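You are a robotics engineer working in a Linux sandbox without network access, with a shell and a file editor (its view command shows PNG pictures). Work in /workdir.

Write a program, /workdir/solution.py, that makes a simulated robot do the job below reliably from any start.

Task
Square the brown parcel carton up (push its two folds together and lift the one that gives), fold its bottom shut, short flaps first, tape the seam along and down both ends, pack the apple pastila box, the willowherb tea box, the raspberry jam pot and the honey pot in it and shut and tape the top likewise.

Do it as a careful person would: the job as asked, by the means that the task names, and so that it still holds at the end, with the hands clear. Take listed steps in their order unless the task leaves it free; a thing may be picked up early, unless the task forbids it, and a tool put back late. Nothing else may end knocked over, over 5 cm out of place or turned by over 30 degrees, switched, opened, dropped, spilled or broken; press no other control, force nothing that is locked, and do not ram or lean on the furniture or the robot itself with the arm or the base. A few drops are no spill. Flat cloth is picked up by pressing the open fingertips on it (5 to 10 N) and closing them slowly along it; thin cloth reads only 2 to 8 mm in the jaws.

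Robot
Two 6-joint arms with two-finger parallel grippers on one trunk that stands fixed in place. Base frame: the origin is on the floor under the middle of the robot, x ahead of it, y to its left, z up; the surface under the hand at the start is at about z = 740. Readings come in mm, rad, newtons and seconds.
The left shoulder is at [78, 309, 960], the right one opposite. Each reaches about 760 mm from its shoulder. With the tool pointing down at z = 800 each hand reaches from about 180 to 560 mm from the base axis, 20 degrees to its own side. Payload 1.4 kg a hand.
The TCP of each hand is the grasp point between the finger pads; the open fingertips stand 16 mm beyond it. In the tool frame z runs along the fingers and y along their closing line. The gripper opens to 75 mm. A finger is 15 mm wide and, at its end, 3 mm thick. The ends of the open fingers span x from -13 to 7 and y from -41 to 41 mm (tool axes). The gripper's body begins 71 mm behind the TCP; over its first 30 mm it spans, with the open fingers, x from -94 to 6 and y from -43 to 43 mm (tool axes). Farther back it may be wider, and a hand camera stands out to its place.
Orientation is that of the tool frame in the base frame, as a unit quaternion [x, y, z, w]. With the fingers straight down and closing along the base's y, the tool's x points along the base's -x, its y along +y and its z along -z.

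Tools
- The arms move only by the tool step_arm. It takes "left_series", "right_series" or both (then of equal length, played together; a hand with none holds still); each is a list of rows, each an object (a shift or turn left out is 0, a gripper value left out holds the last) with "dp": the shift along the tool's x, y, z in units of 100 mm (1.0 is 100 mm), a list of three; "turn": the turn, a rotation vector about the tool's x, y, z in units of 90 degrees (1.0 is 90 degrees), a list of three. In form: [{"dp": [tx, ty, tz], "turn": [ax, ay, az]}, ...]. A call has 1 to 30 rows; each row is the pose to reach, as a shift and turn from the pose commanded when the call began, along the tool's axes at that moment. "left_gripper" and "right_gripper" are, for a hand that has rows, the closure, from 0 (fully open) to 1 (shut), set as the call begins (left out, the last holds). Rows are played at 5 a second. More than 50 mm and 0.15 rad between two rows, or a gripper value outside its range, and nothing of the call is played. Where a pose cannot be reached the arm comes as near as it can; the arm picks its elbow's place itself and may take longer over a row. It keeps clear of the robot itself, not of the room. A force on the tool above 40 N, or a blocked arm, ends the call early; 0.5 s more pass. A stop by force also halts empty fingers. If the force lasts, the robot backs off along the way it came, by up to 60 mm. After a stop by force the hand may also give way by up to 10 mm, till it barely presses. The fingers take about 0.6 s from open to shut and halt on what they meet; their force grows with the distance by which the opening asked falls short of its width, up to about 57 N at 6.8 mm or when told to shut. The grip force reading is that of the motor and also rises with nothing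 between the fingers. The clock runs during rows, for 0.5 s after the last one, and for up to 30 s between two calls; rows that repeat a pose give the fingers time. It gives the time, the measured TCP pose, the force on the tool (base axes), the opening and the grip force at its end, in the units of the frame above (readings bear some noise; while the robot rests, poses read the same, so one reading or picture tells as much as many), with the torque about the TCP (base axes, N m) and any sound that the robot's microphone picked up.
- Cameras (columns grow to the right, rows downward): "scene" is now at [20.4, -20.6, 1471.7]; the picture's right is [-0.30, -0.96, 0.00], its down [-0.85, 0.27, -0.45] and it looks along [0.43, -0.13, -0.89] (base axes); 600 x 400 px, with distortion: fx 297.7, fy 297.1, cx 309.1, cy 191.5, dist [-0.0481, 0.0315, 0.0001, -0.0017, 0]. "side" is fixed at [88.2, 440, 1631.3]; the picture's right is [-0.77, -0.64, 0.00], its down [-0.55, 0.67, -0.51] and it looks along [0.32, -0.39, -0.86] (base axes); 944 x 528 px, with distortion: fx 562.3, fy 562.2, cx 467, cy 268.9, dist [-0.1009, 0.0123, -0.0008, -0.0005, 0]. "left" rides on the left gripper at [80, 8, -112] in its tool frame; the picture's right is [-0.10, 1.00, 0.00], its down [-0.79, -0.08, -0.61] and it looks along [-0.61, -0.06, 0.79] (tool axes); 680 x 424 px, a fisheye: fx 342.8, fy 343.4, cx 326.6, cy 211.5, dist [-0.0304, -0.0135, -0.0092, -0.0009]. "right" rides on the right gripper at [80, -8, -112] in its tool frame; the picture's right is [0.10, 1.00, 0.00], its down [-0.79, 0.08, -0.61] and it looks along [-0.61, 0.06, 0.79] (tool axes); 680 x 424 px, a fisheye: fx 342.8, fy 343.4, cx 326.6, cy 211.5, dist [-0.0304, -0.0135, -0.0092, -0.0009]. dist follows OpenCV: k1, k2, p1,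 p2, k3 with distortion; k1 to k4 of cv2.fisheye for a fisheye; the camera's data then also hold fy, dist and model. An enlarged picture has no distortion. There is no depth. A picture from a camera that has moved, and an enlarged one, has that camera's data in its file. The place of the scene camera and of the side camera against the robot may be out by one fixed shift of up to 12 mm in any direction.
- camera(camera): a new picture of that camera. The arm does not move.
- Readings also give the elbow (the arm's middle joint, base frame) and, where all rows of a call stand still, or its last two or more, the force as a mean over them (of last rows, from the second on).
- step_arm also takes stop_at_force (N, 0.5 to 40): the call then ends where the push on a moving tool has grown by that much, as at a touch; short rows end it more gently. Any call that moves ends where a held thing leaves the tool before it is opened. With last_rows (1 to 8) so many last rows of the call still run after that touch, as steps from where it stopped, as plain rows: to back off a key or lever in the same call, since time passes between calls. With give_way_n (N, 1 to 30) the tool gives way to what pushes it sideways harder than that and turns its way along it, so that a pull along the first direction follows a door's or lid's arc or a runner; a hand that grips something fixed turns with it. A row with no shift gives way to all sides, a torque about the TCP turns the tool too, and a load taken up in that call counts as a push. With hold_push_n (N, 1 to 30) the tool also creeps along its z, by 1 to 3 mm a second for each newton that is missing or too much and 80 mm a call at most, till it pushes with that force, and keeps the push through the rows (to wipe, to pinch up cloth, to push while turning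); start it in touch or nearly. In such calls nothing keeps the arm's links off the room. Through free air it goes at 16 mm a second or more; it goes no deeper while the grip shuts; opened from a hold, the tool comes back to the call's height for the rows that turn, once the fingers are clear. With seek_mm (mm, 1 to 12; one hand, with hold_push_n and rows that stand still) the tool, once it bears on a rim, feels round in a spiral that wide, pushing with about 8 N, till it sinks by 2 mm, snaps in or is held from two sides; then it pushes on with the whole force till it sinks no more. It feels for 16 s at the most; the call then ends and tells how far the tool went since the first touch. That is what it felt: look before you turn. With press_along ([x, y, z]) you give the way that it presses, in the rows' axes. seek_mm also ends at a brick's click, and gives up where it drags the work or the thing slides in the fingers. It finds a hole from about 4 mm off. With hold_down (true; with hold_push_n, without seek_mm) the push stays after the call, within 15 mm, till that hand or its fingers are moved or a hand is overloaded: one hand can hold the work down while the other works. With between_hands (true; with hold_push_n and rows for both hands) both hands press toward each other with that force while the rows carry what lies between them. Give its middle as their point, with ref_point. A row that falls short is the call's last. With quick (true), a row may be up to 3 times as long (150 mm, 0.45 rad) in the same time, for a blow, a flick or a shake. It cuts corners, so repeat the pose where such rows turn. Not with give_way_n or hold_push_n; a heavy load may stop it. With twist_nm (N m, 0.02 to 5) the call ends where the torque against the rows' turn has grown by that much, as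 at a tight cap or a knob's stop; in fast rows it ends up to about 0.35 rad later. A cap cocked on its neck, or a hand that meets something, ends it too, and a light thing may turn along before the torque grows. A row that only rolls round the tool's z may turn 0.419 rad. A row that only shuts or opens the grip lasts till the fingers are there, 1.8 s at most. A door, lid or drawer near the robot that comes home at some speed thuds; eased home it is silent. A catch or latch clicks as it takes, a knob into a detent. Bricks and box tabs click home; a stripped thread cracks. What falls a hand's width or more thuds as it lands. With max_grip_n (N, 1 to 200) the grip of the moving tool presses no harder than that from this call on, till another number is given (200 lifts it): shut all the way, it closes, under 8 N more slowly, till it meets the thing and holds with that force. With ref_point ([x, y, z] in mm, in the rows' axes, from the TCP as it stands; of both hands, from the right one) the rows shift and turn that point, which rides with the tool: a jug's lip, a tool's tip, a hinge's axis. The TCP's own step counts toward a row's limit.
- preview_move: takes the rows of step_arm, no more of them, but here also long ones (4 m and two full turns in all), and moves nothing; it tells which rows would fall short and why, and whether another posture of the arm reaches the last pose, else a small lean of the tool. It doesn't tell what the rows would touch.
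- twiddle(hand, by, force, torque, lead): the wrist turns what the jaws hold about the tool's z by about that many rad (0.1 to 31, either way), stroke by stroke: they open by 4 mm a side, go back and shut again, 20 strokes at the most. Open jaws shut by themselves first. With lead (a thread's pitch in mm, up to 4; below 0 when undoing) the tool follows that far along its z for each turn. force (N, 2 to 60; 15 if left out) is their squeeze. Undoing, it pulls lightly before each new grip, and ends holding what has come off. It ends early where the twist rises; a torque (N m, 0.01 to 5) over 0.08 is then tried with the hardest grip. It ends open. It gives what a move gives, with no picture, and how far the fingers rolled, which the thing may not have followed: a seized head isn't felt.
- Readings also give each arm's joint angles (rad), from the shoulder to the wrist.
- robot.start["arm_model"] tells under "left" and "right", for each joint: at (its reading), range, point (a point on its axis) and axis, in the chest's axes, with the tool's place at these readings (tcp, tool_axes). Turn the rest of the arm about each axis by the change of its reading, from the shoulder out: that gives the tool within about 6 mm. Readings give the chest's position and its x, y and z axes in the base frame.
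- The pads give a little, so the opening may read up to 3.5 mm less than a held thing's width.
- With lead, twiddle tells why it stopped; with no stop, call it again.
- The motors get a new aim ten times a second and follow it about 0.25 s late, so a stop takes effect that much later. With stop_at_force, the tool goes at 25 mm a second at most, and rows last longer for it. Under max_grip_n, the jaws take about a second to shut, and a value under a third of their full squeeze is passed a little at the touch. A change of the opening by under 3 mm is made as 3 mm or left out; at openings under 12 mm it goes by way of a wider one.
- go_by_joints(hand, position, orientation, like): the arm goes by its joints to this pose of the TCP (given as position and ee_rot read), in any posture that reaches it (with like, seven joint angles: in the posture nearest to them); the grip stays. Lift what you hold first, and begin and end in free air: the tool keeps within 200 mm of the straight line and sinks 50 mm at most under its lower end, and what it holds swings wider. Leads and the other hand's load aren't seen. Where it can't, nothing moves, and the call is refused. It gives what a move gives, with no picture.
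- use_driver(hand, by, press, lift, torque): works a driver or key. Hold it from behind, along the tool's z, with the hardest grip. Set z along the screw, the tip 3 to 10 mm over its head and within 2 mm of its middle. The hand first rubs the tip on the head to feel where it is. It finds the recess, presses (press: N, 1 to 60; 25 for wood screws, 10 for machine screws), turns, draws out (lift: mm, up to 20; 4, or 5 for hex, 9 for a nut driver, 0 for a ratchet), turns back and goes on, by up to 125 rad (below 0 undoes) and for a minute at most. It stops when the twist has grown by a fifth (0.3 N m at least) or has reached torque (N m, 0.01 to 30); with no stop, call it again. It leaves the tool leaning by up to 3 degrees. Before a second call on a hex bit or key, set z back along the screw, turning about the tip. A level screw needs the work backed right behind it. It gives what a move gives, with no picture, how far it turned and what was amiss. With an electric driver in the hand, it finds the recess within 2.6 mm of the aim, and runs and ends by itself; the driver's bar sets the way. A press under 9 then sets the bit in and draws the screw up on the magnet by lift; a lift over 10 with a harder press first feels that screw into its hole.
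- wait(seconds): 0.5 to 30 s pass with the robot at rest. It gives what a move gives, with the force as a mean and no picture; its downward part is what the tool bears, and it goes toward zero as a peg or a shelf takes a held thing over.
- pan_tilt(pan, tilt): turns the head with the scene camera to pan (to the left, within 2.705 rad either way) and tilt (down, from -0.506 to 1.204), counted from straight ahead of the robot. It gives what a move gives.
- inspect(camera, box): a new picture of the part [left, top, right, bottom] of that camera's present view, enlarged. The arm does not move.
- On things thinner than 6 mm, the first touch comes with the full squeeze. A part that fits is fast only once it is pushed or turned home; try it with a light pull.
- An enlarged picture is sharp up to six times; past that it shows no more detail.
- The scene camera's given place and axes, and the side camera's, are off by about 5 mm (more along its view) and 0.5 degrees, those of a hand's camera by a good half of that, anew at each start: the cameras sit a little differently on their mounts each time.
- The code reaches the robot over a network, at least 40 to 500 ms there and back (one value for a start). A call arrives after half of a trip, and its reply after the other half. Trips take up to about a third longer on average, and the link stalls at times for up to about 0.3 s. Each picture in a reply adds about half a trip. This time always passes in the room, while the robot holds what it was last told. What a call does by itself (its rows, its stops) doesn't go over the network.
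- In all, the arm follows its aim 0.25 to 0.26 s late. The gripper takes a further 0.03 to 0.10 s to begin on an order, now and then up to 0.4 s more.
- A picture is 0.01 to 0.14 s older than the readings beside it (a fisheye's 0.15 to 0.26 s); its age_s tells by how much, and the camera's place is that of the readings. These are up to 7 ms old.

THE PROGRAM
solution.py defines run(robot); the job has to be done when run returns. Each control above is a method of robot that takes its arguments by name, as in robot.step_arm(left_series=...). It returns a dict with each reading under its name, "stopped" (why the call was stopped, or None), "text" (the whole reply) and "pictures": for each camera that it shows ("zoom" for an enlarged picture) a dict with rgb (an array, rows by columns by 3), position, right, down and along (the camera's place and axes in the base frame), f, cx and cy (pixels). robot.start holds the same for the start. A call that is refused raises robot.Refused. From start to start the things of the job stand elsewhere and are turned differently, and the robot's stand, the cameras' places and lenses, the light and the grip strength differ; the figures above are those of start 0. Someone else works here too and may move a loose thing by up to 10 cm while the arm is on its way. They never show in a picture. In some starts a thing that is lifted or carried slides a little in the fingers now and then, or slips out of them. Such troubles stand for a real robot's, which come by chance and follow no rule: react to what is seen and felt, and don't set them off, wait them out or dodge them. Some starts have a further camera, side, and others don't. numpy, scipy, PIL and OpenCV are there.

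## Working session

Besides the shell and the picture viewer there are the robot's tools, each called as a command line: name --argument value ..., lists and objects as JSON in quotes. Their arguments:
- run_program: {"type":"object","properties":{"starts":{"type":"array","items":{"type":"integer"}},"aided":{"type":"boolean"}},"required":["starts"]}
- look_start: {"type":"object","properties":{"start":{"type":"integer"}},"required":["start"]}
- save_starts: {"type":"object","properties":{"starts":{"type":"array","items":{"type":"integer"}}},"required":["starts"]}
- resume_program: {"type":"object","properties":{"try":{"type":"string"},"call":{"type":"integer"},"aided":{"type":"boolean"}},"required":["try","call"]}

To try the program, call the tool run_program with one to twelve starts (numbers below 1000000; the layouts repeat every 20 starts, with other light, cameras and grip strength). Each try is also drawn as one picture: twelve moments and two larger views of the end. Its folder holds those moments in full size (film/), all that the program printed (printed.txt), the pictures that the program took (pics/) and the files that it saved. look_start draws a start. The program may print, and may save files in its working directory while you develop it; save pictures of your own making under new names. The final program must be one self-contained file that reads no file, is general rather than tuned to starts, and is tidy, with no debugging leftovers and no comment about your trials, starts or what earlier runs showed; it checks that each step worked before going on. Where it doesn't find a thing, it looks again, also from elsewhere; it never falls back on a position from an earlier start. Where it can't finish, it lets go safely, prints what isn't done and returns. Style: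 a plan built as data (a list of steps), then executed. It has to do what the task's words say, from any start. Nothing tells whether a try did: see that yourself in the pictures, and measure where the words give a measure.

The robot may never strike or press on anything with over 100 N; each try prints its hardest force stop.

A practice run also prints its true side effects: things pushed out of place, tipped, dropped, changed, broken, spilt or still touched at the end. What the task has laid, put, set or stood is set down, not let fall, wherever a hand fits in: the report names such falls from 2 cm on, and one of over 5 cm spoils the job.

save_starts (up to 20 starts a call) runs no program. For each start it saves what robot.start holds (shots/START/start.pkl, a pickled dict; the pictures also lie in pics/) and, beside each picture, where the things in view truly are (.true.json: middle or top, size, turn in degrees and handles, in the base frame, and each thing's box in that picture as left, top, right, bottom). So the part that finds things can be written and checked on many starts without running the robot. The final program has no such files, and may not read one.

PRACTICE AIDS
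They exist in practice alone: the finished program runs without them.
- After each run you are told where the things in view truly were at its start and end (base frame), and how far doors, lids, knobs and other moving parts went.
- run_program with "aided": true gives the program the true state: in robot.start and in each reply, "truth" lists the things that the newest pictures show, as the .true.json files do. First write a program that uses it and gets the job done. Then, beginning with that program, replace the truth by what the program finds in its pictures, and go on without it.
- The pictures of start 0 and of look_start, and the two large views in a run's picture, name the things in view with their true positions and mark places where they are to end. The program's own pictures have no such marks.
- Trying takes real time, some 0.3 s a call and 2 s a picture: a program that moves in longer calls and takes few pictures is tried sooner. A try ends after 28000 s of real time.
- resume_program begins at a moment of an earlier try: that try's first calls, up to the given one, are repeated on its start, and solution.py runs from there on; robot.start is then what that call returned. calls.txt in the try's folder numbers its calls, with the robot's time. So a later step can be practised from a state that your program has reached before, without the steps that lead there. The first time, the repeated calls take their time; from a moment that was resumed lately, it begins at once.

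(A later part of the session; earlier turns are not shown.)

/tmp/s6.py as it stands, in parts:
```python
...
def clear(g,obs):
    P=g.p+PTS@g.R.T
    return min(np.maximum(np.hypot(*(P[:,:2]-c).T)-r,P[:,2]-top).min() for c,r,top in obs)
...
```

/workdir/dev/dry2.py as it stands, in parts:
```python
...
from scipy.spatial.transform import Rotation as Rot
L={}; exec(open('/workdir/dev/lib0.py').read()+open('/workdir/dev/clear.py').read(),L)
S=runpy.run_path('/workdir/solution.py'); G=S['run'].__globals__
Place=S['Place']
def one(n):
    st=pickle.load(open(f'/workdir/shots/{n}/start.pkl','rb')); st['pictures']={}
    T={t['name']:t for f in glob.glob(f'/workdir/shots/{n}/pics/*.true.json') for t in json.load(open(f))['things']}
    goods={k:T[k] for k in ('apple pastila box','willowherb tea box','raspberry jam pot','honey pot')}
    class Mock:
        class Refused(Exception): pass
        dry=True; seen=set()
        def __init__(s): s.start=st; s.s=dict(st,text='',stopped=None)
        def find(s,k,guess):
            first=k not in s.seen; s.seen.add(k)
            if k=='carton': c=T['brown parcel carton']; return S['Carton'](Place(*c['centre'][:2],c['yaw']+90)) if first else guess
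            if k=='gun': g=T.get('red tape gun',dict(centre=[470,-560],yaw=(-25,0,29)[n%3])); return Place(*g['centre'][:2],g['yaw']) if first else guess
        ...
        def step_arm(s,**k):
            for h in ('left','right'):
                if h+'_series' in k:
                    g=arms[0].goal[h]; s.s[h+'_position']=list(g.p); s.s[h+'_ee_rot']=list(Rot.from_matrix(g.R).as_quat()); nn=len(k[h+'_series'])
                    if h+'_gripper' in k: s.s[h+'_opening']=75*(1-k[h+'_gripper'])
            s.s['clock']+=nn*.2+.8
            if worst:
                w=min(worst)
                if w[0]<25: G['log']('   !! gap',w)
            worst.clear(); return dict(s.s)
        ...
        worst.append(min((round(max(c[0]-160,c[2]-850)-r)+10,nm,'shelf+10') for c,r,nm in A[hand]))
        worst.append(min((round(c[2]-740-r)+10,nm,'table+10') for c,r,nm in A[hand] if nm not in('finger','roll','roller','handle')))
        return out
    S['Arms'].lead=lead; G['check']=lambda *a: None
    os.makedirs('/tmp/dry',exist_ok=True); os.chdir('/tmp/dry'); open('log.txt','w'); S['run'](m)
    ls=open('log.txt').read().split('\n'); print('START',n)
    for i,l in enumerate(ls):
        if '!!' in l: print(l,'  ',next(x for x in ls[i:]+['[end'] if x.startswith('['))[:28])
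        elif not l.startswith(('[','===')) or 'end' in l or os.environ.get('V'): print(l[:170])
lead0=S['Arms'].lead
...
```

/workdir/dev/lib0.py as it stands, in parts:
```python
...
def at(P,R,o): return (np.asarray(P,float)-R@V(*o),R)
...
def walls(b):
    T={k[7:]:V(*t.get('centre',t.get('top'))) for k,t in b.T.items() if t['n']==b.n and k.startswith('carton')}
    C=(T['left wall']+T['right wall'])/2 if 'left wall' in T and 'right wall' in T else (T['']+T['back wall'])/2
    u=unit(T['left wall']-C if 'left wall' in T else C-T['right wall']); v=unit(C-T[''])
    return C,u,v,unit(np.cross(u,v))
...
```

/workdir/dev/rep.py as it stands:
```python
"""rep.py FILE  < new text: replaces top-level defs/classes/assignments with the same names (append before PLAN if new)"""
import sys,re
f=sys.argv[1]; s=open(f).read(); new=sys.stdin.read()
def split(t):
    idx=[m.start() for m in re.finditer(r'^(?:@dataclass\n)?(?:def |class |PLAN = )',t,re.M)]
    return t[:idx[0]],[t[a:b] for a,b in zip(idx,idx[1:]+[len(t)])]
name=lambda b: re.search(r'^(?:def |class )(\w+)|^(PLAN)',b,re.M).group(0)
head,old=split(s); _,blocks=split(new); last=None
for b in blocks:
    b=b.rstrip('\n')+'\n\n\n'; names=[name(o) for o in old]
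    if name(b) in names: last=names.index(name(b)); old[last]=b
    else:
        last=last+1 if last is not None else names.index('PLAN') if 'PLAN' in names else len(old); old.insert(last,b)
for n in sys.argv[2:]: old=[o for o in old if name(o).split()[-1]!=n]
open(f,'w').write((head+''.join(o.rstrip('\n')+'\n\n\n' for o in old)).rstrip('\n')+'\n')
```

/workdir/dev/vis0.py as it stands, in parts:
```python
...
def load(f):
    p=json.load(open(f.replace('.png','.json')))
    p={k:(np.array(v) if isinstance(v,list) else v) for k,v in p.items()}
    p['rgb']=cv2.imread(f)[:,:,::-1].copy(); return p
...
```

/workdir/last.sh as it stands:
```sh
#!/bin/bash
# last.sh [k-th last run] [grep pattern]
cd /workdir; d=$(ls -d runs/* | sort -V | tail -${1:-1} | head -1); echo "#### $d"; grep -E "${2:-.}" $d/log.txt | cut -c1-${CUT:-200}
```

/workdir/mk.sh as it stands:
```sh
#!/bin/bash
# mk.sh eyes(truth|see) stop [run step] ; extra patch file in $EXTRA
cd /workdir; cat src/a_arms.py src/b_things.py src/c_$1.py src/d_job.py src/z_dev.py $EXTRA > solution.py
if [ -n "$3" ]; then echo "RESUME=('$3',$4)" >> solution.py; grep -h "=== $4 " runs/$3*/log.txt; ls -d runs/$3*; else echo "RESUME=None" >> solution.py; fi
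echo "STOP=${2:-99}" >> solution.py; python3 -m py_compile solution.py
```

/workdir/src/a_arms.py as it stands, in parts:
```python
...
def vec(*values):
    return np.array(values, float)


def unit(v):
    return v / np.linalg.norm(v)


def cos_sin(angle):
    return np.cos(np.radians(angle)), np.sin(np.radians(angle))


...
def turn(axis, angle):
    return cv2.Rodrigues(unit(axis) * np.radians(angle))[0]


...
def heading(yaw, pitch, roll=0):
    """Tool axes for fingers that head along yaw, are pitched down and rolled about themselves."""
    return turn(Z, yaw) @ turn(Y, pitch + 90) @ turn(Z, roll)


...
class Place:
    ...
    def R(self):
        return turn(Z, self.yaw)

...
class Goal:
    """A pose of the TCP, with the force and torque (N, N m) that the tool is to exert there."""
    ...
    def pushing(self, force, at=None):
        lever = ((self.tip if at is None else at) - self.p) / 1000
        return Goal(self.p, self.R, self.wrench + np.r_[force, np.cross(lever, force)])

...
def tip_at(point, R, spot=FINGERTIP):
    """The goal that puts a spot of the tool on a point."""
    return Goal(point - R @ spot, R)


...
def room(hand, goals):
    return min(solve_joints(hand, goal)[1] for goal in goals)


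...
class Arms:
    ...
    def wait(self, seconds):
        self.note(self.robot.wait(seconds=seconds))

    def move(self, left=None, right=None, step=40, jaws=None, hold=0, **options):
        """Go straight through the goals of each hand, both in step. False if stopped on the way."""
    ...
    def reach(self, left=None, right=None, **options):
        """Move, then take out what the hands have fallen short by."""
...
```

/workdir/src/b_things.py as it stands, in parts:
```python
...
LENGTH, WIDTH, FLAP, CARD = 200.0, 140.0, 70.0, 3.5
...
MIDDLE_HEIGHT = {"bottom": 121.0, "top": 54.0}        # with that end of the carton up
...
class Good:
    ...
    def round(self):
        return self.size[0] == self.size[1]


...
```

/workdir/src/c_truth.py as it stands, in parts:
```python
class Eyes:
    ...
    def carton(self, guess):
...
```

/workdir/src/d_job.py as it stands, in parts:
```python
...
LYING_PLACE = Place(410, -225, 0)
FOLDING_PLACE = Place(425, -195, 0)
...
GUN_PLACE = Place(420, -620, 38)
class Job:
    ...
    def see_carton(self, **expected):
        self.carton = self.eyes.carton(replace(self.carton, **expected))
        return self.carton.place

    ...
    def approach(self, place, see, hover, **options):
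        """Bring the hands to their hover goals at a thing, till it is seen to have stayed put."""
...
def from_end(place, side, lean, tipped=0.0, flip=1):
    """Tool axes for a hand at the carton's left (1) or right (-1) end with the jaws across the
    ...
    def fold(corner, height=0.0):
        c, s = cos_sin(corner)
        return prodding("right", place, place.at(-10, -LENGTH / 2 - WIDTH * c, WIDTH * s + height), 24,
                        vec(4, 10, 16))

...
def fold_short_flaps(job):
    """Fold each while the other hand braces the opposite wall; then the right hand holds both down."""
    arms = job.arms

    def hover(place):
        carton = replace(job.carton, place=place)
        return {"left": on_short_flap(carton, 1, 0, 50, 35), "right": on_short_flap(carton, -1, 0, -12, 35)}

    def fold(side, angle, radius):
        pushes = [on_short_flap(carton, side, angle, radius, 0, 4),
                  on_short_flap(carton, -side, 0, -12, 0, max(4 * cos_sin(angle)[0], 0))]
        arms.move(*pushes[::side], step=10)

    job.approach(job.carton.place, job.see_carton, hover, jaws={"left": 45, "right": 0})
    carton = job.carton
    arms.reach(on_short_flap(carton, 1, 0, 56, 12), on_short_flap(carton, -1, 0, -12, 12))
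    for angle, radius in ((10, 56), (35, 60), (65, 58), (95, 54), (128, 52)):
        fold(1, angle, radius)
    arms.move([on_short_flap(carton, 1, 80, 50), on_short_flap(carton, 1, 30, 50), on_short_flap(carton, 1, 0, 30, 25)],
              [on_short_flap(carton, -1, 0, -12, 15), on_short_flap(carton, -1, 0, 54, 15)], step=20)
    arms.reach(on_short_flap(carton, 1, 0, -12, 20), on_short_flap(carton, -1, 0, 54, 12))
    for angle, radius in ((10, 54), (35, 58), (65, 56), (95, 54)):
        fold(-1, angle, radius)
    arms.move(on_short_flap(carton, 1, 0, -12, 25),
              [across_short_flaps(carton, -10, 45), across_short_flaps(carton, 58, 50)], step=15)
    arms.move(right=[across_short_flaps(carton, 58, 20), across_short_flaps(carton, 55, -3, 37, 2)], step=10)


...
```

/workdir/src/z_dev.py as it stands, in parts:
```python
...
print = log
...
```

```bash
cd /workdir && ./last.sh 1 | sed -n '/=== 5/,$p' | cut -d' ' -f1,3- ; ./last.sh 2 | sed -n '/=== 4/,$p' | sed 's/ .*|//'
```

```text
=== @56 stand it bottom up t=88 cpu=1
[57] L(381,-76,937) e(-1,-1,2) F(0,2,0) o0 R(366,-364,933) e(-2,-2,-2) F(-2,2,-2) o0 | c(413,-220,742) y-3 t0 lw92
[60] L(382,-92,829) e(1,0,1) F(1,0,2) o0 R(368,-338,828) e(0,1,-2) F(-1,-1,0) o0 | c(413,-220,742) y-3 t0 lw92
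[61] L(382,-116,834) e(1,-4,6) F(-3,4,1) o0 R(369,-316,832) e(0,4,2) F(1,-4,-1) o0 | c(415,-220,742) y-2 t0 lw92
[62] L(381,-114,861) e(0,-2,-3) F(0,2,-2) o0 R(371,-314,869) e(1,6,2) F(0,-2,-2) o0 | c(399,-218,761) y-3 t9 lw92
[63] L(401,-93,937) e(-3,-2,-3) F(-2,3,-3) o0 R(405,-296,941) e(-1,3,1) F(1,-3,-1) o0 | c(323,-195,861) y-4 t70 lw92
[64] L(405,-94,919) e(1,-3,7) F(0,1,1) o0 R(406,-296,922) e(0,3,10) F(0,-2,4) o0 | c(339,-200,845) y-1 t66 lw94
[65] L(442,-96,905) e(2,-5,8) F(-5,5,0) o0 R(444,-298,901) e(1,1,4) F(-1,-3,-1) o0 | c(368,-199,858) y-2 t78 lw93
[66] L(440,-62,897) e(0,-1,-3) F(3,-2,0) o0 R(441,-327,903) e(-1,2,3) F(2,1,0) o0 | c(383,-194,861) y-4 t90 lw92
=== @69 fold the short bottom flaps t=104 cpu=1
[70] L(464,-58,953) e(-1,-1,-5) F(2,-2,0) o44 R(444,-335,893) e(0,0,-3) F(2,-2,0) o0 | c(383,-194,861) y-4 t90 lw92
[73] L(463,-80,968) e(0,0,4) F(1,0,0) o44 R(445,-312,896) e(-1,1,0) F(2,-2,-1) o0 | c(383,-194,861) y-4 t90 lw92
[74] L(463,-81,965) e(1,-1,1) F(-3,1,-1) o44 | c(383,-194,861) y-4 t90 lw92
[75] L(462,-104,964) e(1,-2,0) F(-4,5,0) o44 R(446,-299,897) e(-2,2,1) F(1,-6,-1) o0 | c(383,-192,861) y-5 t90 lb12 lw90
[76] L(461,-114,949) e(2,13,-10) F(-4,8,0) o44 R(447,-301,896) e(-1,0,0) F(1,-6,-1) o0 | c(381,-194,861) y-3 t90 lb27 lw90
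[77] L(462,-131,935) e(4,16,0) F(-3,7,6) o44 R(447,-303,894) e(0,-2,-2) F(1,-4,0) o0 | c(382,-196,861) y-3 t90 lb59 lw91
[78] L(456,-148,906) e(-1,0,0) F(-4,2,2) o44 R(447,-303,893) e(0,-2,-3) F(0,-1,-1) o0 | c(383,-196,861) y-3 t90 lb110 lw91
[79] L(456,-127,860) e(-3,10,-18) F(0,-2,2) o44 R(447,-303,893) e(0,-2,-3) F(0,0,-1) o0 | c(384,-165,861) y-3 t90 lb139 lw90
[80] L(462,-69,935) e(-1,-2,-3) F(5,-4,0) o44 R(446,-317,960) e(0,-1,-2) F(0,0,-1) o0 | c(391,-86,861) y-5 t90 lb78 lw90
[81] L(463,-74,901) e(-1,-2,5) F(1,0,2) o44 R(446,-313,960) e(0,0,-2) F(1,-2,-1) o0 | c(392,-84,861) y-5 t90 lb103 lw90
[82] L(463,-73,894) e(-1,-1,-2) F(1,0,2) o44 | c(392,-84,861) y-5 t90 lb108 lw90
[83] L(458,-106,900) e(-4,-14,4) F(-4,2,0) o44 R(442,-278,961) e(-6,14,-1) F(1,-1,0) o0 | c(392,-84,861) y-5 t90 lb88 lw90
[84] L(458,-106,900) e(-3,-14,4) F(-1,1,1) o44 R(442,-257,950) e(-8,10,-7) F(1,-1,0) o0 | c(392,-84,861) y-5 t90 lb88 lw90
[85] L(461,-103,900) e(-1,-11,4) F(0,0,1) o44 R(443,-247,921) e(-8,2,-13) F(0,0,0) o0 | c(392,-83,861) y-5 t90 lb88 lw89
[86] L(461,-100,897) e(-1,-8,1) F(-2,0,0) o44 R(444,-251,889) e(-8,-7,-18) F(-2,1,0) o0 | c(392,-81,861) y-5 t90 lb89 lw89
[87] L(463,-68,890) e(0,-1,-6) F(2,-3,0) o44 R(445,-139,963) e(-2,-1,-2) F(2,-1,0) o0 | c(400,-49,879) y-3 t90 lb95 lw89
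[88] R(440,-146,899) e(-6,-5,-13) F(0,0,2) o0 | c(397,-38,861) y-2 t90 lb85 lw89
=== @88 fold the far bottom flap t=134 cpu=1
[89] L(534,-66,956) e(-1,0,-8) F(-6,1,-2) o52 | c(439,-37,861) y-11 t90 lb72 lw92
[90] L(537,-68,964) e(2,-1,1) F(-3,1,-1) o52 | c(442,-37,861) y-11 t90 lb72 lw92
[91] L(543,-125,965) e(12,8,9) F(-7,5,0) o52 | c(456,-40,861) y-18 t90 lb72 lw87
[92] L(543,-126,965) e(12,8,9) F(-3,2,1) o0 | c(456,-40,861) y-18 t90 lb72 lw87
[93] L(519,-127,958) e(14,4,9) F(4,-1,2) o0 | c(457,-40,861) y-18 t90 fb-4 lb77 lw87
[94] R(439,-256,1004) e(1,-1,-1) F(-2,2,-1) o0 | c(456,-40,861) y-18 t90 fb-3 lb76 lw87
[95] L(506,-119,1054) e(20,11,139) F(0,4,22) o0 | c(437,-31,861) y-28 t90 lb72 lw90
[96] L(504,-133,955) e(3,-1,10) F(-2,1,-1) o0 | c(426,-27,861) y-28 t90 lb73 lw89
[97] L(504,-133,955) e(3,-1,10) F(-1,1,1) o19 | c(426,-27,861) y-28 t90 lb73 lw89
[98] L(501,-69,954) e(2,-5,2) F(2,-3,1) o19 | c(413,1,870) y-38 t86 lb75 lw88
[99] R(189,-572,975) e(-2,1,0) F(0,0,-1) o0 | c(413,0,870) y-38 t86 lb75 lw88
TROUBLE not standing [468.5 -45.  875.5]
=== 4 @42 square it t=55 cpu=1
[46] c(408,-227,742) y-3 t0 lw95
[47] c(408,-227,742) y-3 t0 lw95
[48] c(408,-227,742) y-3 t0 lw115
[49] c(408,-227,742) y-3 t0 lw126
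[50] c(408,-226,753) y-3 t7 lw135
[52] c(408,-227,742) y-3 t0 lw92
[53] c(408,-227,742) y-3 t0 rw92
=== 5 @55 stand it bottom up t=85 cpu=1
[56] c(408,-227,742) y-3 t0 lw92
[59] c(408,-227,742) y-3 t0 lw92
[60] c(412,-222,742) y-3 t0 lw92
[61] c(396,-219,759) y-4 t8 lw92
[62] c(380,-194,819) y-7 t33 lw102
[63] c(408,-196,796) y-5 t21 lw104
[64] c(459,-196,783) y-3 t16 lw105
[65] c(458,-210,742) y10 t0 lw92
TROUBLE carton not standing [ 458.  -207.5  813.5]
```

```bash
cd /workdir && cat > dev/k.py <<'E'
import sys, json, glob, numpy as np
L={}; exec(open('/workdir/dev/lib0.py').read()+open('/workdir/dev/clear.py').read(),L)
exec(''.join(open(f'/workdir/src/{f}.py').read() for f in ('a_arms','b_things','c_truth','d_job')))
np.set_printoptions(precision=1,suppress=True,linewidth=200)
GOODS=[]
for n in range(20):
    T={t['name']:t for f in glob.glob(f'/workdir/shots/{n}/pics/*.true.json') for t in json.load(open(f))['things']}
    for k in ('apple pastila box','willowherb tea box','raspberry jam pot','honey pot'):
        t=T[k]; R=turn(Z,t['yaw']); a,b,c=t['size']; f=.7 if a==b else 1
        GOODS+=[(np.array(t['centre'])+R@np.array([i*(a/2-10)*f,j*(b/2-10)*f,c/2-10]),12,k[:5]) for i in(-1,0,1) for j in(-1,1)]
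GUN=[(GUN_PLACE.at(35.5+45*np.cos(a),7.5+45*np.sin(a),48),10,'gun') for a in np.arange(0,6.3,.3)]+[(GUN_PLACE.at(140,-40,48),15,'gun')]
def sph(h,g,o=0): return L['armsph'](h,(g.p,g.R),o)
def clr(h,g,o=0,obs=None):
    try: A=sph(h,g,o)
    except TypeError: return -99
    return min(L['gap'](A,GOODS+GUN if obs is None else obs)[0], min(round(max(c[0]-160,c[2]-850)-r) for c,r,nm in A), min(round(c[2]-740-r) for c,r,nm in A if nm!='finger'))
def rep(h,g,o=0,obs=None): return f'{room(h,[g]):5.2f}/{clr(h,g,o,obs):<4.0f}'
E
cat > /tmp/q.py <<'E'
exec(open('/workdir/dev/k.py').read())
for h,side in (('left',1),('right',-1)):
  for nm,pl,z,tips in (('lying',LYING_PLACE,72,(45,60,70,80)),('stand',FOLDING_PLACE,125,(0,-10,-20,-30))):
    for flip in (1,-1):
      for lean in (25,40,55,70):
        print(h,nm,flip,lean,' '.join(f'{t}:'+rep(h,tip_at(pl.at(0,104*side,z),from_end(pl,side,lean,t,flip)),60) for t in tips))
E
python3 /tmp/q.py
```

```text
left lying 1 25 45: 1.17/50   60: 0.93/38   70: 0.63/11   80: 0.32/-2  
left lying 1 40 45: 0.98/11   60: 0.61/8    70: 0.36/6    80: 0.11/5   
left lying 1 55 45: 0.67/-19  60: 0.37/-21  70: 0.17/-22  80:-0.02/-23 
left lying 1 70 45: 0.39/-12  60: 0.18/-15  70: 0.04/-19  80:-0.08/-24 
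left lying -1 25 45:-0.13/24   60: 0.02/22   70: 0.15/21   80: 0.09/21  
left lying -1 40 45:-0.05/-7   60: 0.10/-8   70: 0.21/-9   80:-0.00/-10 
left lying -1 55 45:-0.04/-14  60: 0.12/-16  70: 0.15/-17  80:-0.01/-17 
left lying -1 70 45:-0.08/-39  60: 0.10/-43  70: 0.14/-46  80: 0.05/-49 
left stand 1 25 0: 0.18/70   -10:-0.13/-99  -20:-0.44/-99  -30:-0.74/-99 
left stand 1 40 0: 0.66/70   -10: 0.36/70   -20: 0.06/70   -30:-0.24/-99 
left stand 1 55 0: 0.80/32   -10: 0.70/32   -20: 0.60/32   -30: 0.35/31  
left stand 1 70 0: 0.61/-9   -10: 0.54/-8   -20: 0.46/-7   -30: 0.39/-5  
left stand -1 25 0:-0.22/60   -10:-0.21/53   -20:-0.18/46   -30:-0.14/-99 
left stand -1 40 0:-0.24/32   -10:-0.25/25   -20:-0.25/17   -30:-0.23/10  
left stand -1 55 0:-0.33/5    -10:-0.39/-3   -20:-0.43/-11  -30:-0.46/-14 
left stand -1 70 0:-0.55/-17  -10:-0.67/-21  -20:-0.79/-21  -30:-0.92/-21 
right lying 1 25 45: 0.21/70   60: 0.14/30   70:-0.20/4    80:-0.72/-31 
right lying 1 40 45:-0.09/66   60:-0.07/44   70: 0.02/18   80:-0.26/-15 
right lying 1 55 45:-0.63/46   60:-0.82/42   70:-0.97/32   80:-1.02/23  
right lying 1 70 45:-0.89/31   60:-0.51/35   70:-0.22/28   80:-0.11/21  
right lying -1 25 45: 0.59/51   60: 0.44/37   70: 0.29/20   80:-0.21/6   
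right lying -1 40 45: 0.53/30   60: 0.38/23   70: 0.29/19   80: 0.21/16  
right lying -1 55 45: 0.39/10   60: 0.25/8    70: 0.15/9    80: 0.05/11  
right lying -1 70 45: 0.03/-9   60:-0.05/-5   70:-0.18/-1   80:-0.38/-11 
right stand 1 25 0: 0.36/70   -10: 0.21/70   -20:-0.04/70   -30:-0.32/70  
right stand 1 40 0: 0.18/70   -10: 0.12/70   -20:-0.11/70   -30:-0.37/70  
right stand 1 55 0:-0.06/70   -10:-0.04/70   -20:-0.23/70   -30:-0.44/70  
right stand 1 70 0:-0.42/70   -10:-0.31/70   -20:-0.43/70   -30:-0.57/70  
right stand -1 25 0: 0.45/70   -10: 0.22/70   -20:-0.01/70   -30:-0.25/70  
right stand -1 40 0: 0.35/70   -10: 0.15/70   -20:-0.05/70   -30:-0.25/70  
right stand -1 55 0: 0.17/70   -10: 0.02/70   -20:-0.13/70   -30:-0.28/68  
right stand -1 70 0:-0.11/59   -10:-0.19/53   -20:-0.27/48   -30:-0.36/45  
```

```bash
cd /workdir && sed -i 's/^MIDDLE_HEIGHT = .*/MIDDLE_HEIGHT = {"": 73.0, "bottom": 121.0, "top": 54.0}      # of the walls, with that end up/' src/b_things.py && python3 dev/rep.py src/d_job.py stand_carton <<'E'
def by_end_walls(place, height, tipped, gap=0.0, force=0.0, x=0.0):
    """The left hand's shut fingertips and the right hand's spread ones on the end walls."""
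    inward = place.R @ Y * force
    left = place.R @ turn(X, -35) @ heading(0, min(90 - 0.7 * tipped, 80))
    return {"left": tip_at(place.at(x, 104 + gap, height - force), left).pushing(-inward),
            "right": tip_at(place.at(x, -107 - gap, height), from_end(place, -1, 37, tipped, -1)).pushing(inward)}

def take_by_end_walls(job, height, tipped, force):
    over = MIDDLE_HEIGHT[job.carton.end_up] + (110 if job.carton.end_up == "" else 140)
    place = job.approach(job.carton.place, job.see_carton, lambda at: by_end_walls(at, over, 30, 40),
                         jaws={"left": 0, "right": 62})
    if not job.carton.end_up:
        place = Place(*place.at(0, -WIDTH / 2 * cos_sin(job.carton.corner)[0])[:2], place.yaw)
    job.arms.reach(**by_end_walls(place, height, tipped, 20))
    job.arms.move(**by_end_walls(place, height, tipped, 0, force), step=8)
    return place

def tip_carton(job, end_up, to):
    """Turn it between the hands by a quarter turn, its upper side going away from the robot."""
    arms, begin, end = job.arms, MIDDLE_HEIGHT[job.carton.end_up] + 4, MIDDLE_HEIGHT[end_up] + 4
    place = take_by_end_walls(job, begin, 64, 4)
    for at, height, tipped, x in ((place, begin + 15, 64, 0), (place, 152, 34, 0), (to, 160, 0, -30),
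                                  (to, end + 22, -16, -22), (to, end - 10, -16, 0)):
        arms.move(**by_end_walls(at, height, tipped, 0, 4, x), step=10)
    arms.move(**by_end_walls(to, end, -10, 30), step=10)
    job.see_carton(place=to, end_up=end_up)

PLAN = [
    ("look round", look_around),
    ("lay the tape gun ready", shift_gun, GUN_PLACE),
    ("slide the flat carton clear", slide_flat_carton),
    ("open the carton", open_carton),
    ("square it", set_corners),
    ("stand it bottom up", tip_carton, "bottom", FOLDING_PLACE),
    ("fold the short bottom flaps", fold_short_flaps),
    ("fold the far bottom flap", fold_long_flap, 1),
    ("fold the near bottom flap", fold_long_flap, -1),
]
E
python3 - <<'E'
s=open('/workdir/src/d_job.py').read()
s=s.replace("for angle, radius in ((10, 56), (35, 60), (65, 58), (95, 54), (128, 52)):\n        fold(1, angle, radius)","for angle, radius in ((10, 56), (35, 60), (65, 56), (100, 48)):\n        fold(1, angle, radius)\n    arms.wait(2)")
open('/workdir/src/d_job.py','w').write(s)
E
./mk.sh truth 99; python3 dev/dry2.py 19 | tail -20; ./mk.sh truth 99 048_start0 5
```

```text
START 19
   !! gap (23, 'plate', 'honey', '+10')    [32] open_carton:483 L(405,-
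   !! gap (15, 'plate', 'gun', '+10')    [33] open_carton:487 L(405,-
   !! gap (18, 'plate', 'gun', '+10')    [34] open_carton:487 L(405,-
   !! gap (18, 'plate', 'gun', '+10')    [35] open_carton:487 L(405,-
[58] take_by_end_walls:610 L(410,-101,817) e(0,0,0) F(0,-1,-1) o0 R(410,-352,817) e(0,0,0) F(-1,0,-1) o62 | 
[59] take_by_end_walls:611 L(410,-121,813) e(0,0,0) F(0,-1,-1) o0 R(410,-332,817) e(0,0,0) F(-1,0,-1) o62 | 
=== 9 @107 end t=149 cpu=3

=== 5 @55 stand it bottom up t=85 cpu=1
runs/048_start0
```

resume_program --try "048_start0" --call 55 --aided true

```text
start 0: the program ran to its end; ended at 105 s after 15 calls; force stops 0; side effects: parcel back is still touched; parcel back top is still touched; picture: runs/049_start0/film.png
truly, at the start (base frame, mm): brown parcel carton middle [466.0, -163.0, 742.0], turned -114.0 degrees; apple pastila box middle [515.0, 89.0, 765.0], turned -97.0 degrees; brown parcel carton inside top [425.0, -145.0, 813.0], turned -114.0 degrees; willowherb tea box middle [599.0, 78.0, 783.0], turned -97.0 degrees; raspberry jam pot middle [434.0, 144.0, 785.0], turned -97.0 degrees; honey pot middle [423.0, 57.0, 785.0], turned -97.0 degrees; brown parcel carton back bottom flap middle [330.0, -256.0, 751.0], turned to 0.0 degrees (shut 90.0, open 0.0); brown parcel carton front bottom flap middle [387.0, -128.0, 742.0], turned to 0.0 degrees (shut 90.0, open 0.0); brown parcel carton right bottom flap middle [322.0, -285.0, 744.0], turned to -0.0 degrees (shut 90.0, open 0.0); brown parcel carton left bottom flap middle [403.0, -102.0, 748.0], turned to 0.0 degrees (shut 90.0, open 0.0); brown parcel carton back wall middle [410.0, -291.0, 751.0], turned to 178.0 degrees (shut 90.0, open 0.0);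 brown parcel carton left wall middle [478.0, -136.0, 748.0], turned to 2.0 degrees (shut 90.0, open 0.0); brown parcel carton back top flap middle [489.0, -326.0, 751.0], turned to 0.0 degrees (shut 90.0, open 0.0); brown parcel carton front top flap middle [545.0, -198.0, 742.0], turned to 0.0 degrees (shut 90.0, open 0.0); brown parcel carton left top flap middle [553.0, -169.0, 748.0], turned to 0.0 degrees (shut 90.0, open 0.0); parcel goods board middle [508.0, 90.0, 744.0], turned -97.0 degrees
truly, at the end (base frame, mm): brown parcel carton middle [378.0, -217.0, 758.0], turned -100.0 degrees; apple pastila box middle [515.0, 89.0, 765.0], turned -97.0 degrees; brown parcel carton inside top [348.0, -212.0, 837.0], turned -100.0 degrees; willowherb tea box middle [599.0, 78.0, 783.0], turned -97.0 degrees; raspberry jam pot middle [434.0, 144.0, 785.0], turned -97.0 degrees; honey pot middle [423.0, 57.0, 785.0], turned -97.0 degrees; brown parcel carton back top flap middle [484.0, -254.0, 879.0], turned to 4.2 degrees (shut 90.0, open 0.0); brown parcel carton left wall middle [408.0, -128.0, 828.0], turned to 82.9 degrees (shut 90.0, open 0.0); brown parcel carton back wall middle [402.0, -239.0, 898.0], turned to 97.2 degrees (shut 90.0, open 0.0); brown parcel carton right top flap middle [451.0, -343.0, 812.0], turned to 0.6 degrees (shut 90.0, open 0.0); brown parcel carton right wall middle [371.0, -328.0, 828.0], turned to 82.9 degrees (shut 90.0, open 0.0); brown parcel carton left bottom flap middle [329.0, -113.0, 844.0], turned to 0.0 degrees (shut 90.0, open 0.0); brown parcel carton left top flap middle [488.0, -143.0, 812.0], turned to -0.1 degrees (shut 90.0, open 0.0); brown parcel carton back bottom flap middle [318.0, -224.0, 914.0], turned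 to 0.1 degrees (shut 90.0, open 0.0); brown parcel carton right bottom flap middle [292.0, -314.0, 843.0], turned to -0.0 degrees (shut 90.0, open 0.0); brown parcel carton front top flap middle [462.0, -233.0, 745.0], turned to 6.0 degrees (shut 90.0, open 0.0)
truly, parts that move: brown parcel carton back bottom flap turns from 90 (shut) to 0 (open) degrees: 0 at the start, 0 to 0.1 on the way, 0.1 at the end; brown parcel carton front bottom flap turns from 90 (shut) to 0 (open) degrees: 0 at the start, 0 to 0 on the way, 0 at the end; brown parcel carton right bottom flap turns from 90 (shut) to 0 (open) degrees: -0 at the start, -0 to -0 on the way, -0 at the end; brown parcel carton left bottom flap turns from 90 (shut) to 0 (open) degrees: 0 at the start, 0 to 0 on the way, 0 at the end; brown parcel carton back wall turns from 90 (shut) to 0 (open) degrees: 178 at the start, 45 to 178 on the way, 97.2 at the end; brown parcel carton left wall turns from 90 (shut) to 0 (open) degrees: 2 at the start, 2 to 135 on the way, 82.9 at the end; brown parcel carton back top flap turns from 90 (shut) to 0 (open) degrees: 0 at the start, 0 to 5.9 on the way, 4.2 at the end; brown parcel carton front top flap turns from 90 (shut) to 0 (open) degrees: 0 at the start, 0 to 6.1 on the way, 6 at the end
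```

```bash
cd /workdir && sed -i "s/or 'end' in l or/or ' end t=' in l or/" dev/dry2.py; ./last.sh 1 | cut -d' ' -f1,3-
```

```text
####
=== @55 stand it bottom up t=85 cpu=1
[56] L(414,-84,924) e(-1,0,1) F(-2,2,0) o0 R(399,-374,921) e(-1,0,-2) F(0,-2,0) o62 | c(408,-227,742) y-3 t0 lw92
[59] L(412,-100,815) e(-2,1,-2) F(-1,1,2) o0 R(399,-351,816) e(-2,1,-1) F(-1,-1,1) o62 | c(408,-227,742) y-3 t0 lw92
[60] L(413,-100,816) e(-1,1,-1) F(1,1,1) o0 R(401,-351,817) e(-1,0,0) F(-1,-1,0) o62 | c(408,-227,742) y-3 t0 lw92
[61] L(417,-126,823) e(4,-5,10) F(-2,8,2) o0 R(403,-335,817) e(1,-4,0) F(-1,-6,0) o62 | c(416,-217,742) y-2 t0 lw86
[62] L(414,-122,824) e(0,-1,-4) F(1,5,0) o0 R(401,-333,830) e(-1,-1,-2) F(-1,-5,0) o62 | c(411,-213,742) y-2 t0 lw86
[63] L(413,-134,901) e(0,-13,13) F(0,2,0) o0 R(402,-324,895) e(-1,8,3) F(-1,0,-1) o62 | c(402,-224,783) y-6 t24 lw118
[64] L(396,-111,914) e(1,-20,18) F(-1,1,0) o0 R(394,-290,907) e(-1,12,7) F(-2,3,0) o62 | c(376,-217,742) y-11 t0 lw92
[65] L(403,-110,898) e(0,-19,15) F(-2,1,1) o0 R(410,-289,898) e(7,13,11) F(-4,0,2) o62 | c(376,-217,745) y-11 t3 ft3 lw93
[66] L(424,-109,869) e(-1,-18,18) F(-3,3,0) o0 R(441,-278,893) e(16,24,38) F(-6,3,9) o62 | c(379,-217,763) y-10 t14 bt6 ft6 lw100
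[67] L(423,-63,863) e(-2,-2,-2) F(2,-2,0) o0 R(432,-321,892) e(7,11,27) F(-4,1,9) o62 | c(378,-217,758) y-10 t11 bt4 ft6 lw83
TROUBLE not standing [ 390. -228.  828.]
```

View /workdir/runs/049_start0/film.png

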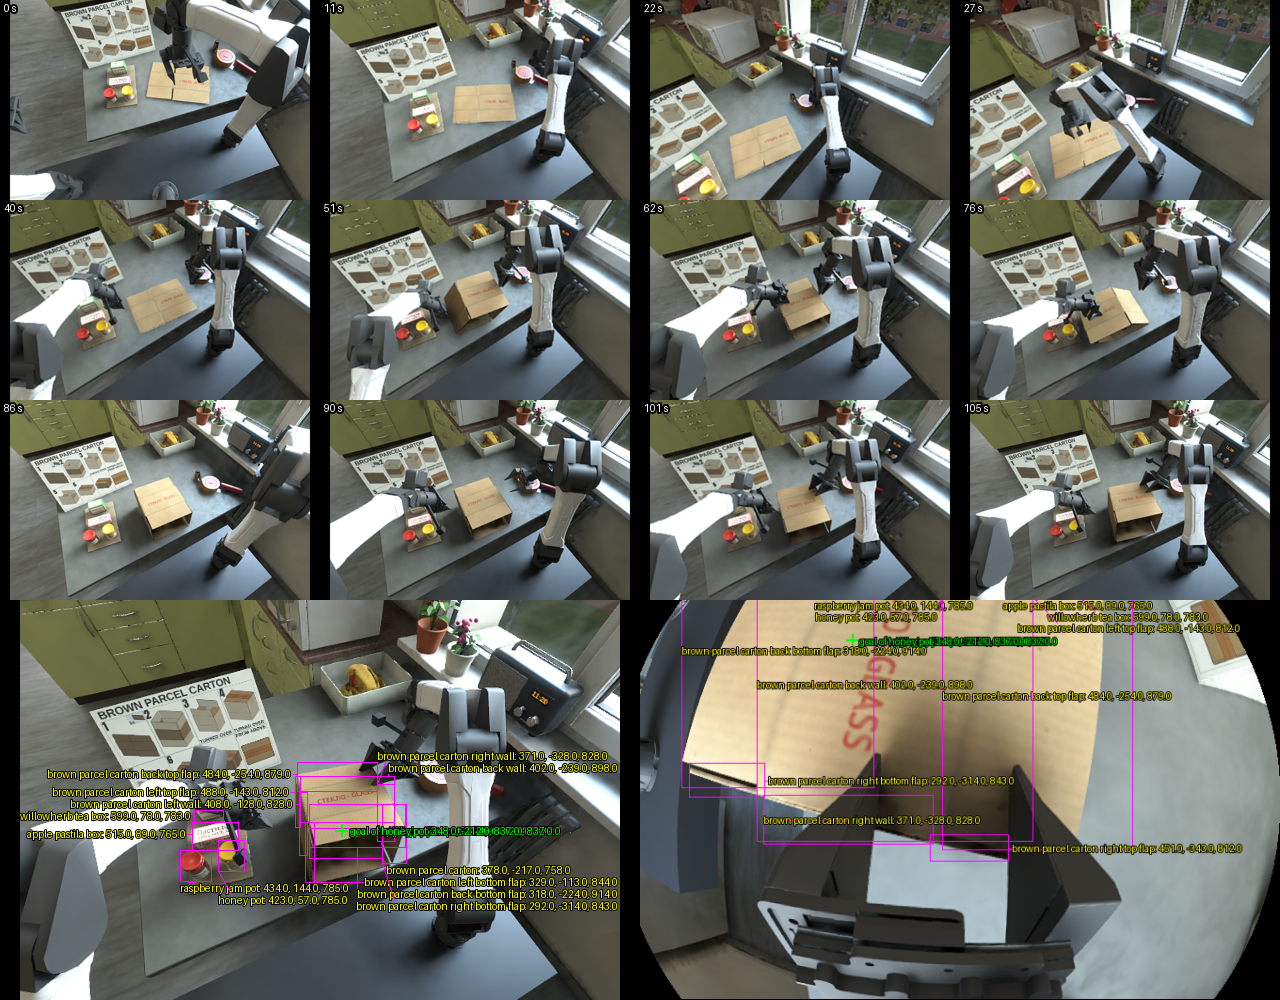

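```bash
cd /workdir
python3 dev/rep.py src/d_job.py <<'E'
def by_end_walls(place, x, height, gap=0.0, force=0.0):
    """A corner of a fingertip on each end wall: an axle about which the carton swings freely."""
    return {hand: tip_at(place.at(x, side * (104 + gap), height - force * (side > 0)),
                         place.R @ turn(X, -side * lean) @ heading(0, 64)
                         ).pushing(force * (Z / 8 - side * place.R @ Y))
            for hand, side, lean in (("left", 1, 38), ("right", -1, 35))}

def take_by_end_walls(job, x, height, force):
    over = MIDDLE_HEIGHT[job.carton.end_up] + 125
    place = job.approach(job.carton.place, job.see_carton, lambda at: by_end_walls(at, x, over, 40),
                         jaws={"left": 0, "right": 0})
    if not job.carton.end_up:
        place = Place(*place.at(0, -WIDTH / 2 * cos_sin(job.carton.corner)[0])[:2], place.yaw)
    job.arms.reach(**by_end_walls(place, x, height, 20))
    job.arms.move(**by_end_walls(place, x, height, 0, force), step=8)
    return place

def tip_carton(job, end_up, to):
    """Lift it by an axle near one end, so that it swings that end up."""
    arms = job.arms
    place = take_by_end_walls(job, -38, 76, 3)
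    arms.move(**by_end_walls(place, -38, 130, 0, 3), step=10)
    arms.move(**by_end_walls(to, 0, 195, 0, 3), step=8, hold=5)
    arms.move(**by_end_walls(to, 0, 158, 0, 3), step=8)
    arms.move(**by_end_walls(to, 0, 160, 30), step=10)
    job.see_carton(place=to, end_up=end_up)
E
./mk.sh truth 99; python3 dev/dry2.py 19 | tail -n +6; ./mk.sh truth 99 048_start0 5
```

```text
=== 9 @105 end t=148 cpu=3

=== 5 @55 stand it bottom up t=85 cpu=1
runs/048_start0
```

resume_program --try "048_start0" --call 55 --aided true

```text
start 0: the program ran to its end; ended at 105 s after 13 calls; force stops 0; side effects: none; picture: runs/050_start0/film.png
truly, at the start (base frame, mm): brown parcel carton middle [466.0, -163.0, 742.0], turned -114.0 degrees; apple pastila box middle [515.0, 89.0, 765.0], turned -97.0 degrees; brown parcel carton inside top [425.0, -145.0, 813.0], turned -114.0 degrees; willowherb tea box middle [599.0, 78.0, 783.0], turned -97.0 degrees; raspberry jam pot middle [434.0, 144.0, 785.0], turned -97.0 degrees; honey pot middle [423.0, 57.0, 785.0], turned -97.0 degrees; brown parcel carton back bottom flap middle [330.0, -256.0, 751.0], turned to 0.0 degrees (shut 90.0, open 0.0); brown parcel carton front bottom flap middle [387.0, -128.0, 742.0], turned to 0.0 degrees (shut 90.0, open 0.0); brown parcel carton right bottom flap middle [322.0, -285.0, 744.0], turned to -0.0 degrees (shut 90.0, open 0.0); brown parcel carton left bottom flap middle [403.0, -102.0, 748.0], turned to 0.0 degrees (shut 90.0, open 0.0); brown parcel carton back wall middle [410.0, -291.0, 751.0], turned to 178.0 degrees (shut 90.0, open 0.0); brown parcel carton left wall middle [478.0, -136.0, 748.0], turned to 2.0 degrees (shut 90.0, open 0.0);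 brown parcel carton back top flap middle [489.0, -326.0, 751.0], turned to 0.0 degrees (shut 90.0, open 0.0); brown parcel carton front top flap middle [545.0, -198.0, 742.0], turned to 0.0 degrees (shut 90.0, open 0.0); brown parcel carton left top flap middle [553.0, -169.0, 748.0], turned to 0.0 degrees (shut 90.0, open 0.0); parcel goods board middle [508.0, 90.0, 744.0], turned -97.0 degrees
truly, at the end (base frame, mm): brown parcel carton middle [466.0, -212.0, 742.0], turned -86.0 degrees; apple pastila box middle [515.0, 89.0, 765.0], turned -97.0 degrees; willowherb tea box middle [599.0, 78.0, 783.0], turned -97.0 degrees; raspberry jam pot middle [434.0, 144.0, 785.0], turned -97.0 degrees; honey pot middle [423.0, 57.0, 785.0], turned -97.0 degrees; brown parcel carton right bottom flap middle [391.0, -317.0, 814.0], turned to 0.0 degrees (shut 90.0, open 0.0); brown parcel carton right wall middle [473.0, -311.0, 814.0], turned to 91.8 degrees (shut 90.0, open 0.0); brown parcel carton left wall middle [458.0, -108.0, 814.0], turned to 91.8 degrees (shut 90.0, open 0.0); brown parcel carton left bottom flap middle [376.0, -114.0, 814.0], turned to 0.0 degrees (shut 90.0, open 0.0); brown parcel carton back bottom flap middle [380.0, -214.0, 885.0], turned to 0.0 degrees (shut 90.0, open 0.0); brown parcel carton back wall middle [466.0, -207.0, 885.0], turned to 88.2 degrees (shut 90.0, open 0.0); brown parcel carton left top flap middle [540.0, -102.0, 814.0], turned to 0.0 degrees (shut 90.0, open 0.0); brown parcel carton right top flap middle [556.0, -305.0, 814.0], turned to -0.0 degrees (shut 90.0, open 0.0); brown parcel carton back top flap middle [552.0, -201.0, 885.0], turned to 0.0 degrees (shut 90.0, open 0.0); brown parcel carton front bottom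 flap middle [380.0, -218.0, 742.0], turned to 0.7 degrees (shut 90.0, open 0.0); parcel goods board middle [508.0, 90.0, 744.0], turned -97.0 degrees
truly, parts that move: brown parcel carton back bottom flap turns from 90 (shut) to 0 (open) degrees: 0 at the start, 0 to 0 on the way, 0 at the end; brown parcel carton front bottom flap turns from 90 (shut) to 0 (open) degrees: 0 at the start, 0 to 0.7 on the way, 0.7 at the end; brown parcel carton right bottom flap turns from 90 (shut) to 0 (open) degrees: -0 at the start, -0 to -0 on the way, 0 at the end; brown parcel carton left bottom flap turns from 90 (shut) to 0 (open) degrees: 0 at the start, 0 to 0 on the way, 0 at the end; brown parcel carton back wall turns from 90 (shut) to 0 (open) degrees: 178 at the start, 70 to 178 on the way, 88.2 at the end; brown parcel carton left wall turns from 90 (shut) to 0 (open) degrees: 2 at the start, 2 to 110 on the way, 91.8 at the end; brown parcel carton back top flap turns from 90 (shut) to 0 (open) degrees: 0 at the start, 0 to 0 on the way, 0 at the end; brown parcel carton front top flap turns from 90 (shut) to 0 (open) degrees: 0 at the start, 0 to 0.7 on the way, 0.7 at the end
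```

```bash
cd /workdir; ./last.sh 1 | cut -d' ' -f1,3-
```

```text
####
=== @55 stand it bottom up t=85 cpu=1
[56] L(375,-81,937) e(-3,0,-1) F(-2,2,0) o0 R(361,-369,936) e(-2,0,-2) F(-1,0,0) o0 | c(408,-227,742) y-3 t0 lw92
[59] L(374,-98,816) e(-3,1,0) F(-1,1,1) o0 R(363,-345,815) e(-1,1,-1) F(-1,-1,1) o0 | c(408,-227,742) y-3 t0 lw92
[60] L(374,-97,812) e(-2,2,-4) F(0,1,1) o0 | c(408,-227,742) y-3 t0 lw92
[61] L(380,-122,821) e(4,-3,8) F(-1,6,1) o0 R(363,-329,816) e(-2,-2,0) F(0,-6,-1) o0 | c(413,-221,742) y-4 t0 lw91
[62] L(377,-123,867) e(1,-4,0) F(0,2,-2) o0 R(362,-324,870) e(-3,2,0) F(-1,-2,-1) o0 | c(410,-220,764) y-3 t13 lw104
[63] L(423,-99,935) e(-2,-8,3) F(0,1,-1) o0 R(422,-290,938) e(-3,9,3) F(-1,-2,-1) o0 | c(431,-213,796) y-2 t21 lw110
[64] L(424,-99,901) e(-1,-8,6) F(0,1,1) o0 R(420,-290,900) e(-5,9,2) F(-2,-1,1) o0 | c(465,-207,768) y1 t12 lw110
[65] L(426,-62,898) e(1,-1,-2) F(2,-2,-1) o0 R(424,-329,900) e(-1,0,0) F(-2,3,-1) o0 | c(466,-212,742) y4 t0 lw92
TROUBLE not standing [ 466.  -209.5  813.5]
```

```bash
cd /workdir && cat > /tmp/q.py <<'E'
exec(open('/workdir/dev/k.py').read())
import pickle
for run,ns in (('050_start0',range(60,65)),('048_start0',range(60,64)),('049_start0',(61,62,63)),('045_start6',(63,64,65)),('048_start13',(61,62,63)),('047_start19',(63,64,65))):
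    C={c['n']:c for c in pickle.load(open(f'/workdir/runs/{run}/calls.pkl','rb'))}
    for n in ns:
        c=C[n]; T={t['name'].replace('brown parcel carton','').strip():np.array(t['centre']) for t in c['truth']}
        try:
            mid=(T['']+T['back wall'])/2
            w=unit(T['back bottom flap']-T['back wall']) if 'back bottom flap' in T else unit(T['left bottom flap']-T['left wall'])
            v=unit(T['back wall']-T['']); lw=T['left wall'] if 'left wall' in T else 2*mid-T['right wall']; u=unit(lw-mid); nn=np.cross(w,v); nn*=np.sign(nn@u)
        except KeyError as e: print(run,n,'no',e); continue
        o=f'{run} {n} u{u*100} v{v*100} '
        for h,P in (('left',lw),('right',2*mid-lw)):
            t=Goal(vec(*c[h+'_position']),Rotation.from_quat(c[h+'_ee_rot']).as_matrix()).tip-P
            o+=f' {h[0]} w{t@w:.0f} v{t@v:.0f} n{t@nn:.0f}'
        print(o)
E
python3 /tmp/q.py
```

```text
050_start0 60 u[ 4.9 99.9  0.5] v[  0.    2.8 100. ]  l w40 v-1 n24 r w39 v1 n-21
050_start0 61 u[ 6.4 99.8  0.5] v[  0.7   2.1 100. ]  l w40 v6 n-7 r w43 v3 n-11
050_start0 62 u[ 5.9 97.2 22.7] v[  0.    2.1 100. ]  l w39 v8 n-6 r w42 v56 n-11Traceback (most recent call last):
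  File "/tmp/q.py", line 6, in <module>
    c=C[n]; T={t['name'].replace('brown parcel carton','').strip():np.array(t['centre']) for t in c['truth']}
                                                                            ~^^^^^^^^^^
KeyError: 'centre'
```

```bash
cd /workdir && cat > /tmp/q.py <<'E'
exec(open('/workdir/dev/k.py').read())
def g(pl,t,y,lean,lift=0,r=50):
    c,s=cos_sin(t); a,b=-(50.5+r),72   # body: x,z from middle
    h=max(121*s+73*c,0)
    return tip_at(pl.at(a*c+b*s,y,h+lift-a*s+b*c),from_end(pl,1,lean,90-t))
for y,lean in ((45,52),(35,58),(25,62),(10,67)):
    print(y,lean,'clear of left flap',round(100-y-(20+6*np.sin(np.radians(lean)))*np.tan(np.radians(lean))-6*np.cos(np.radians(lean))))
    for pl in (Place(410,-225,0),Place(410,-195,0)):
        print('  start',pl.y,rep('left',g(pl,0,y,lean),40),'pre',rep('left',g(pl,0,y,lean,0,90),40),rep('left',g(pl,20,y,lean)))
    for pl in (FOLDING_PLACE,Place(410,-180,0)):
        print('  end',pl.x,[rep('left',g(pl,t,y,lean,l,r)) for t,l,r in ((60,5,50),(90,0,50),(97,0,50),(90,0,85))])
E
python3 /tmp/q.py
```

```text
45 52 clear of left flap 20
  start -225  0.02/-7   pre -0.01/-12   0.72/70  
  start -195 -0.08/-7   pre -0.11/-12   0.67/70  
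  end 425 [' 0.81/70  ', '-0.17/-99 ', '-0.37/-99 ', '-0.31/-99 ']
  end 410 [' 0.99/70  ', ' 0.02/70  ', '-0.18/-99 ', '-0.13/-99 ']
35 58 clear of left flap 22
  start -225  0.02/-7   pre -0.02/-12   0.66/70  
  start -195 -0.08/-7   pre -0.11/-12   0.61/70  
  end 425 [' 0.90/70  ', '-0.02/-99 ', '-0.21/-99 ', '-0.16/-99 ']
  end 410 [' 1.09/70  ', ' 0.18/70  ', '-0.02/-99 ', ' 0.03/70  ']
25 62 clear of left flap 25
  start -225  0.03/-7   pre -0.01/-12   0.63/70  
  start -195 -0.06/-7   pre -0.10/-12   0.57/70  
  end 425 [' 0.94/70  ', ' 0.07/70  ', '-0.11/-99 ', '-0.07/-99 ']
  end 410 [' 1.06/70  ', ' 0.26/70  ', ' 0.08/70  ', ' 0.12/70  ']
10 67 clear of left flap 28
  start -225  0.06/-7   pre  0.02/-12   0.59/70  
  start -195 -0.03/-7   pre -0.08/-12   0.54/70  
  end 425 [' 0.96/70  ', ' 0.15/70  ', '-0.01/-99 ', ' 0.03/70  ']
  end 410 [' 1.00/70  ', ' 0.35/70  ', ' 0.19/70  ', ' 0.22/70  ']
```

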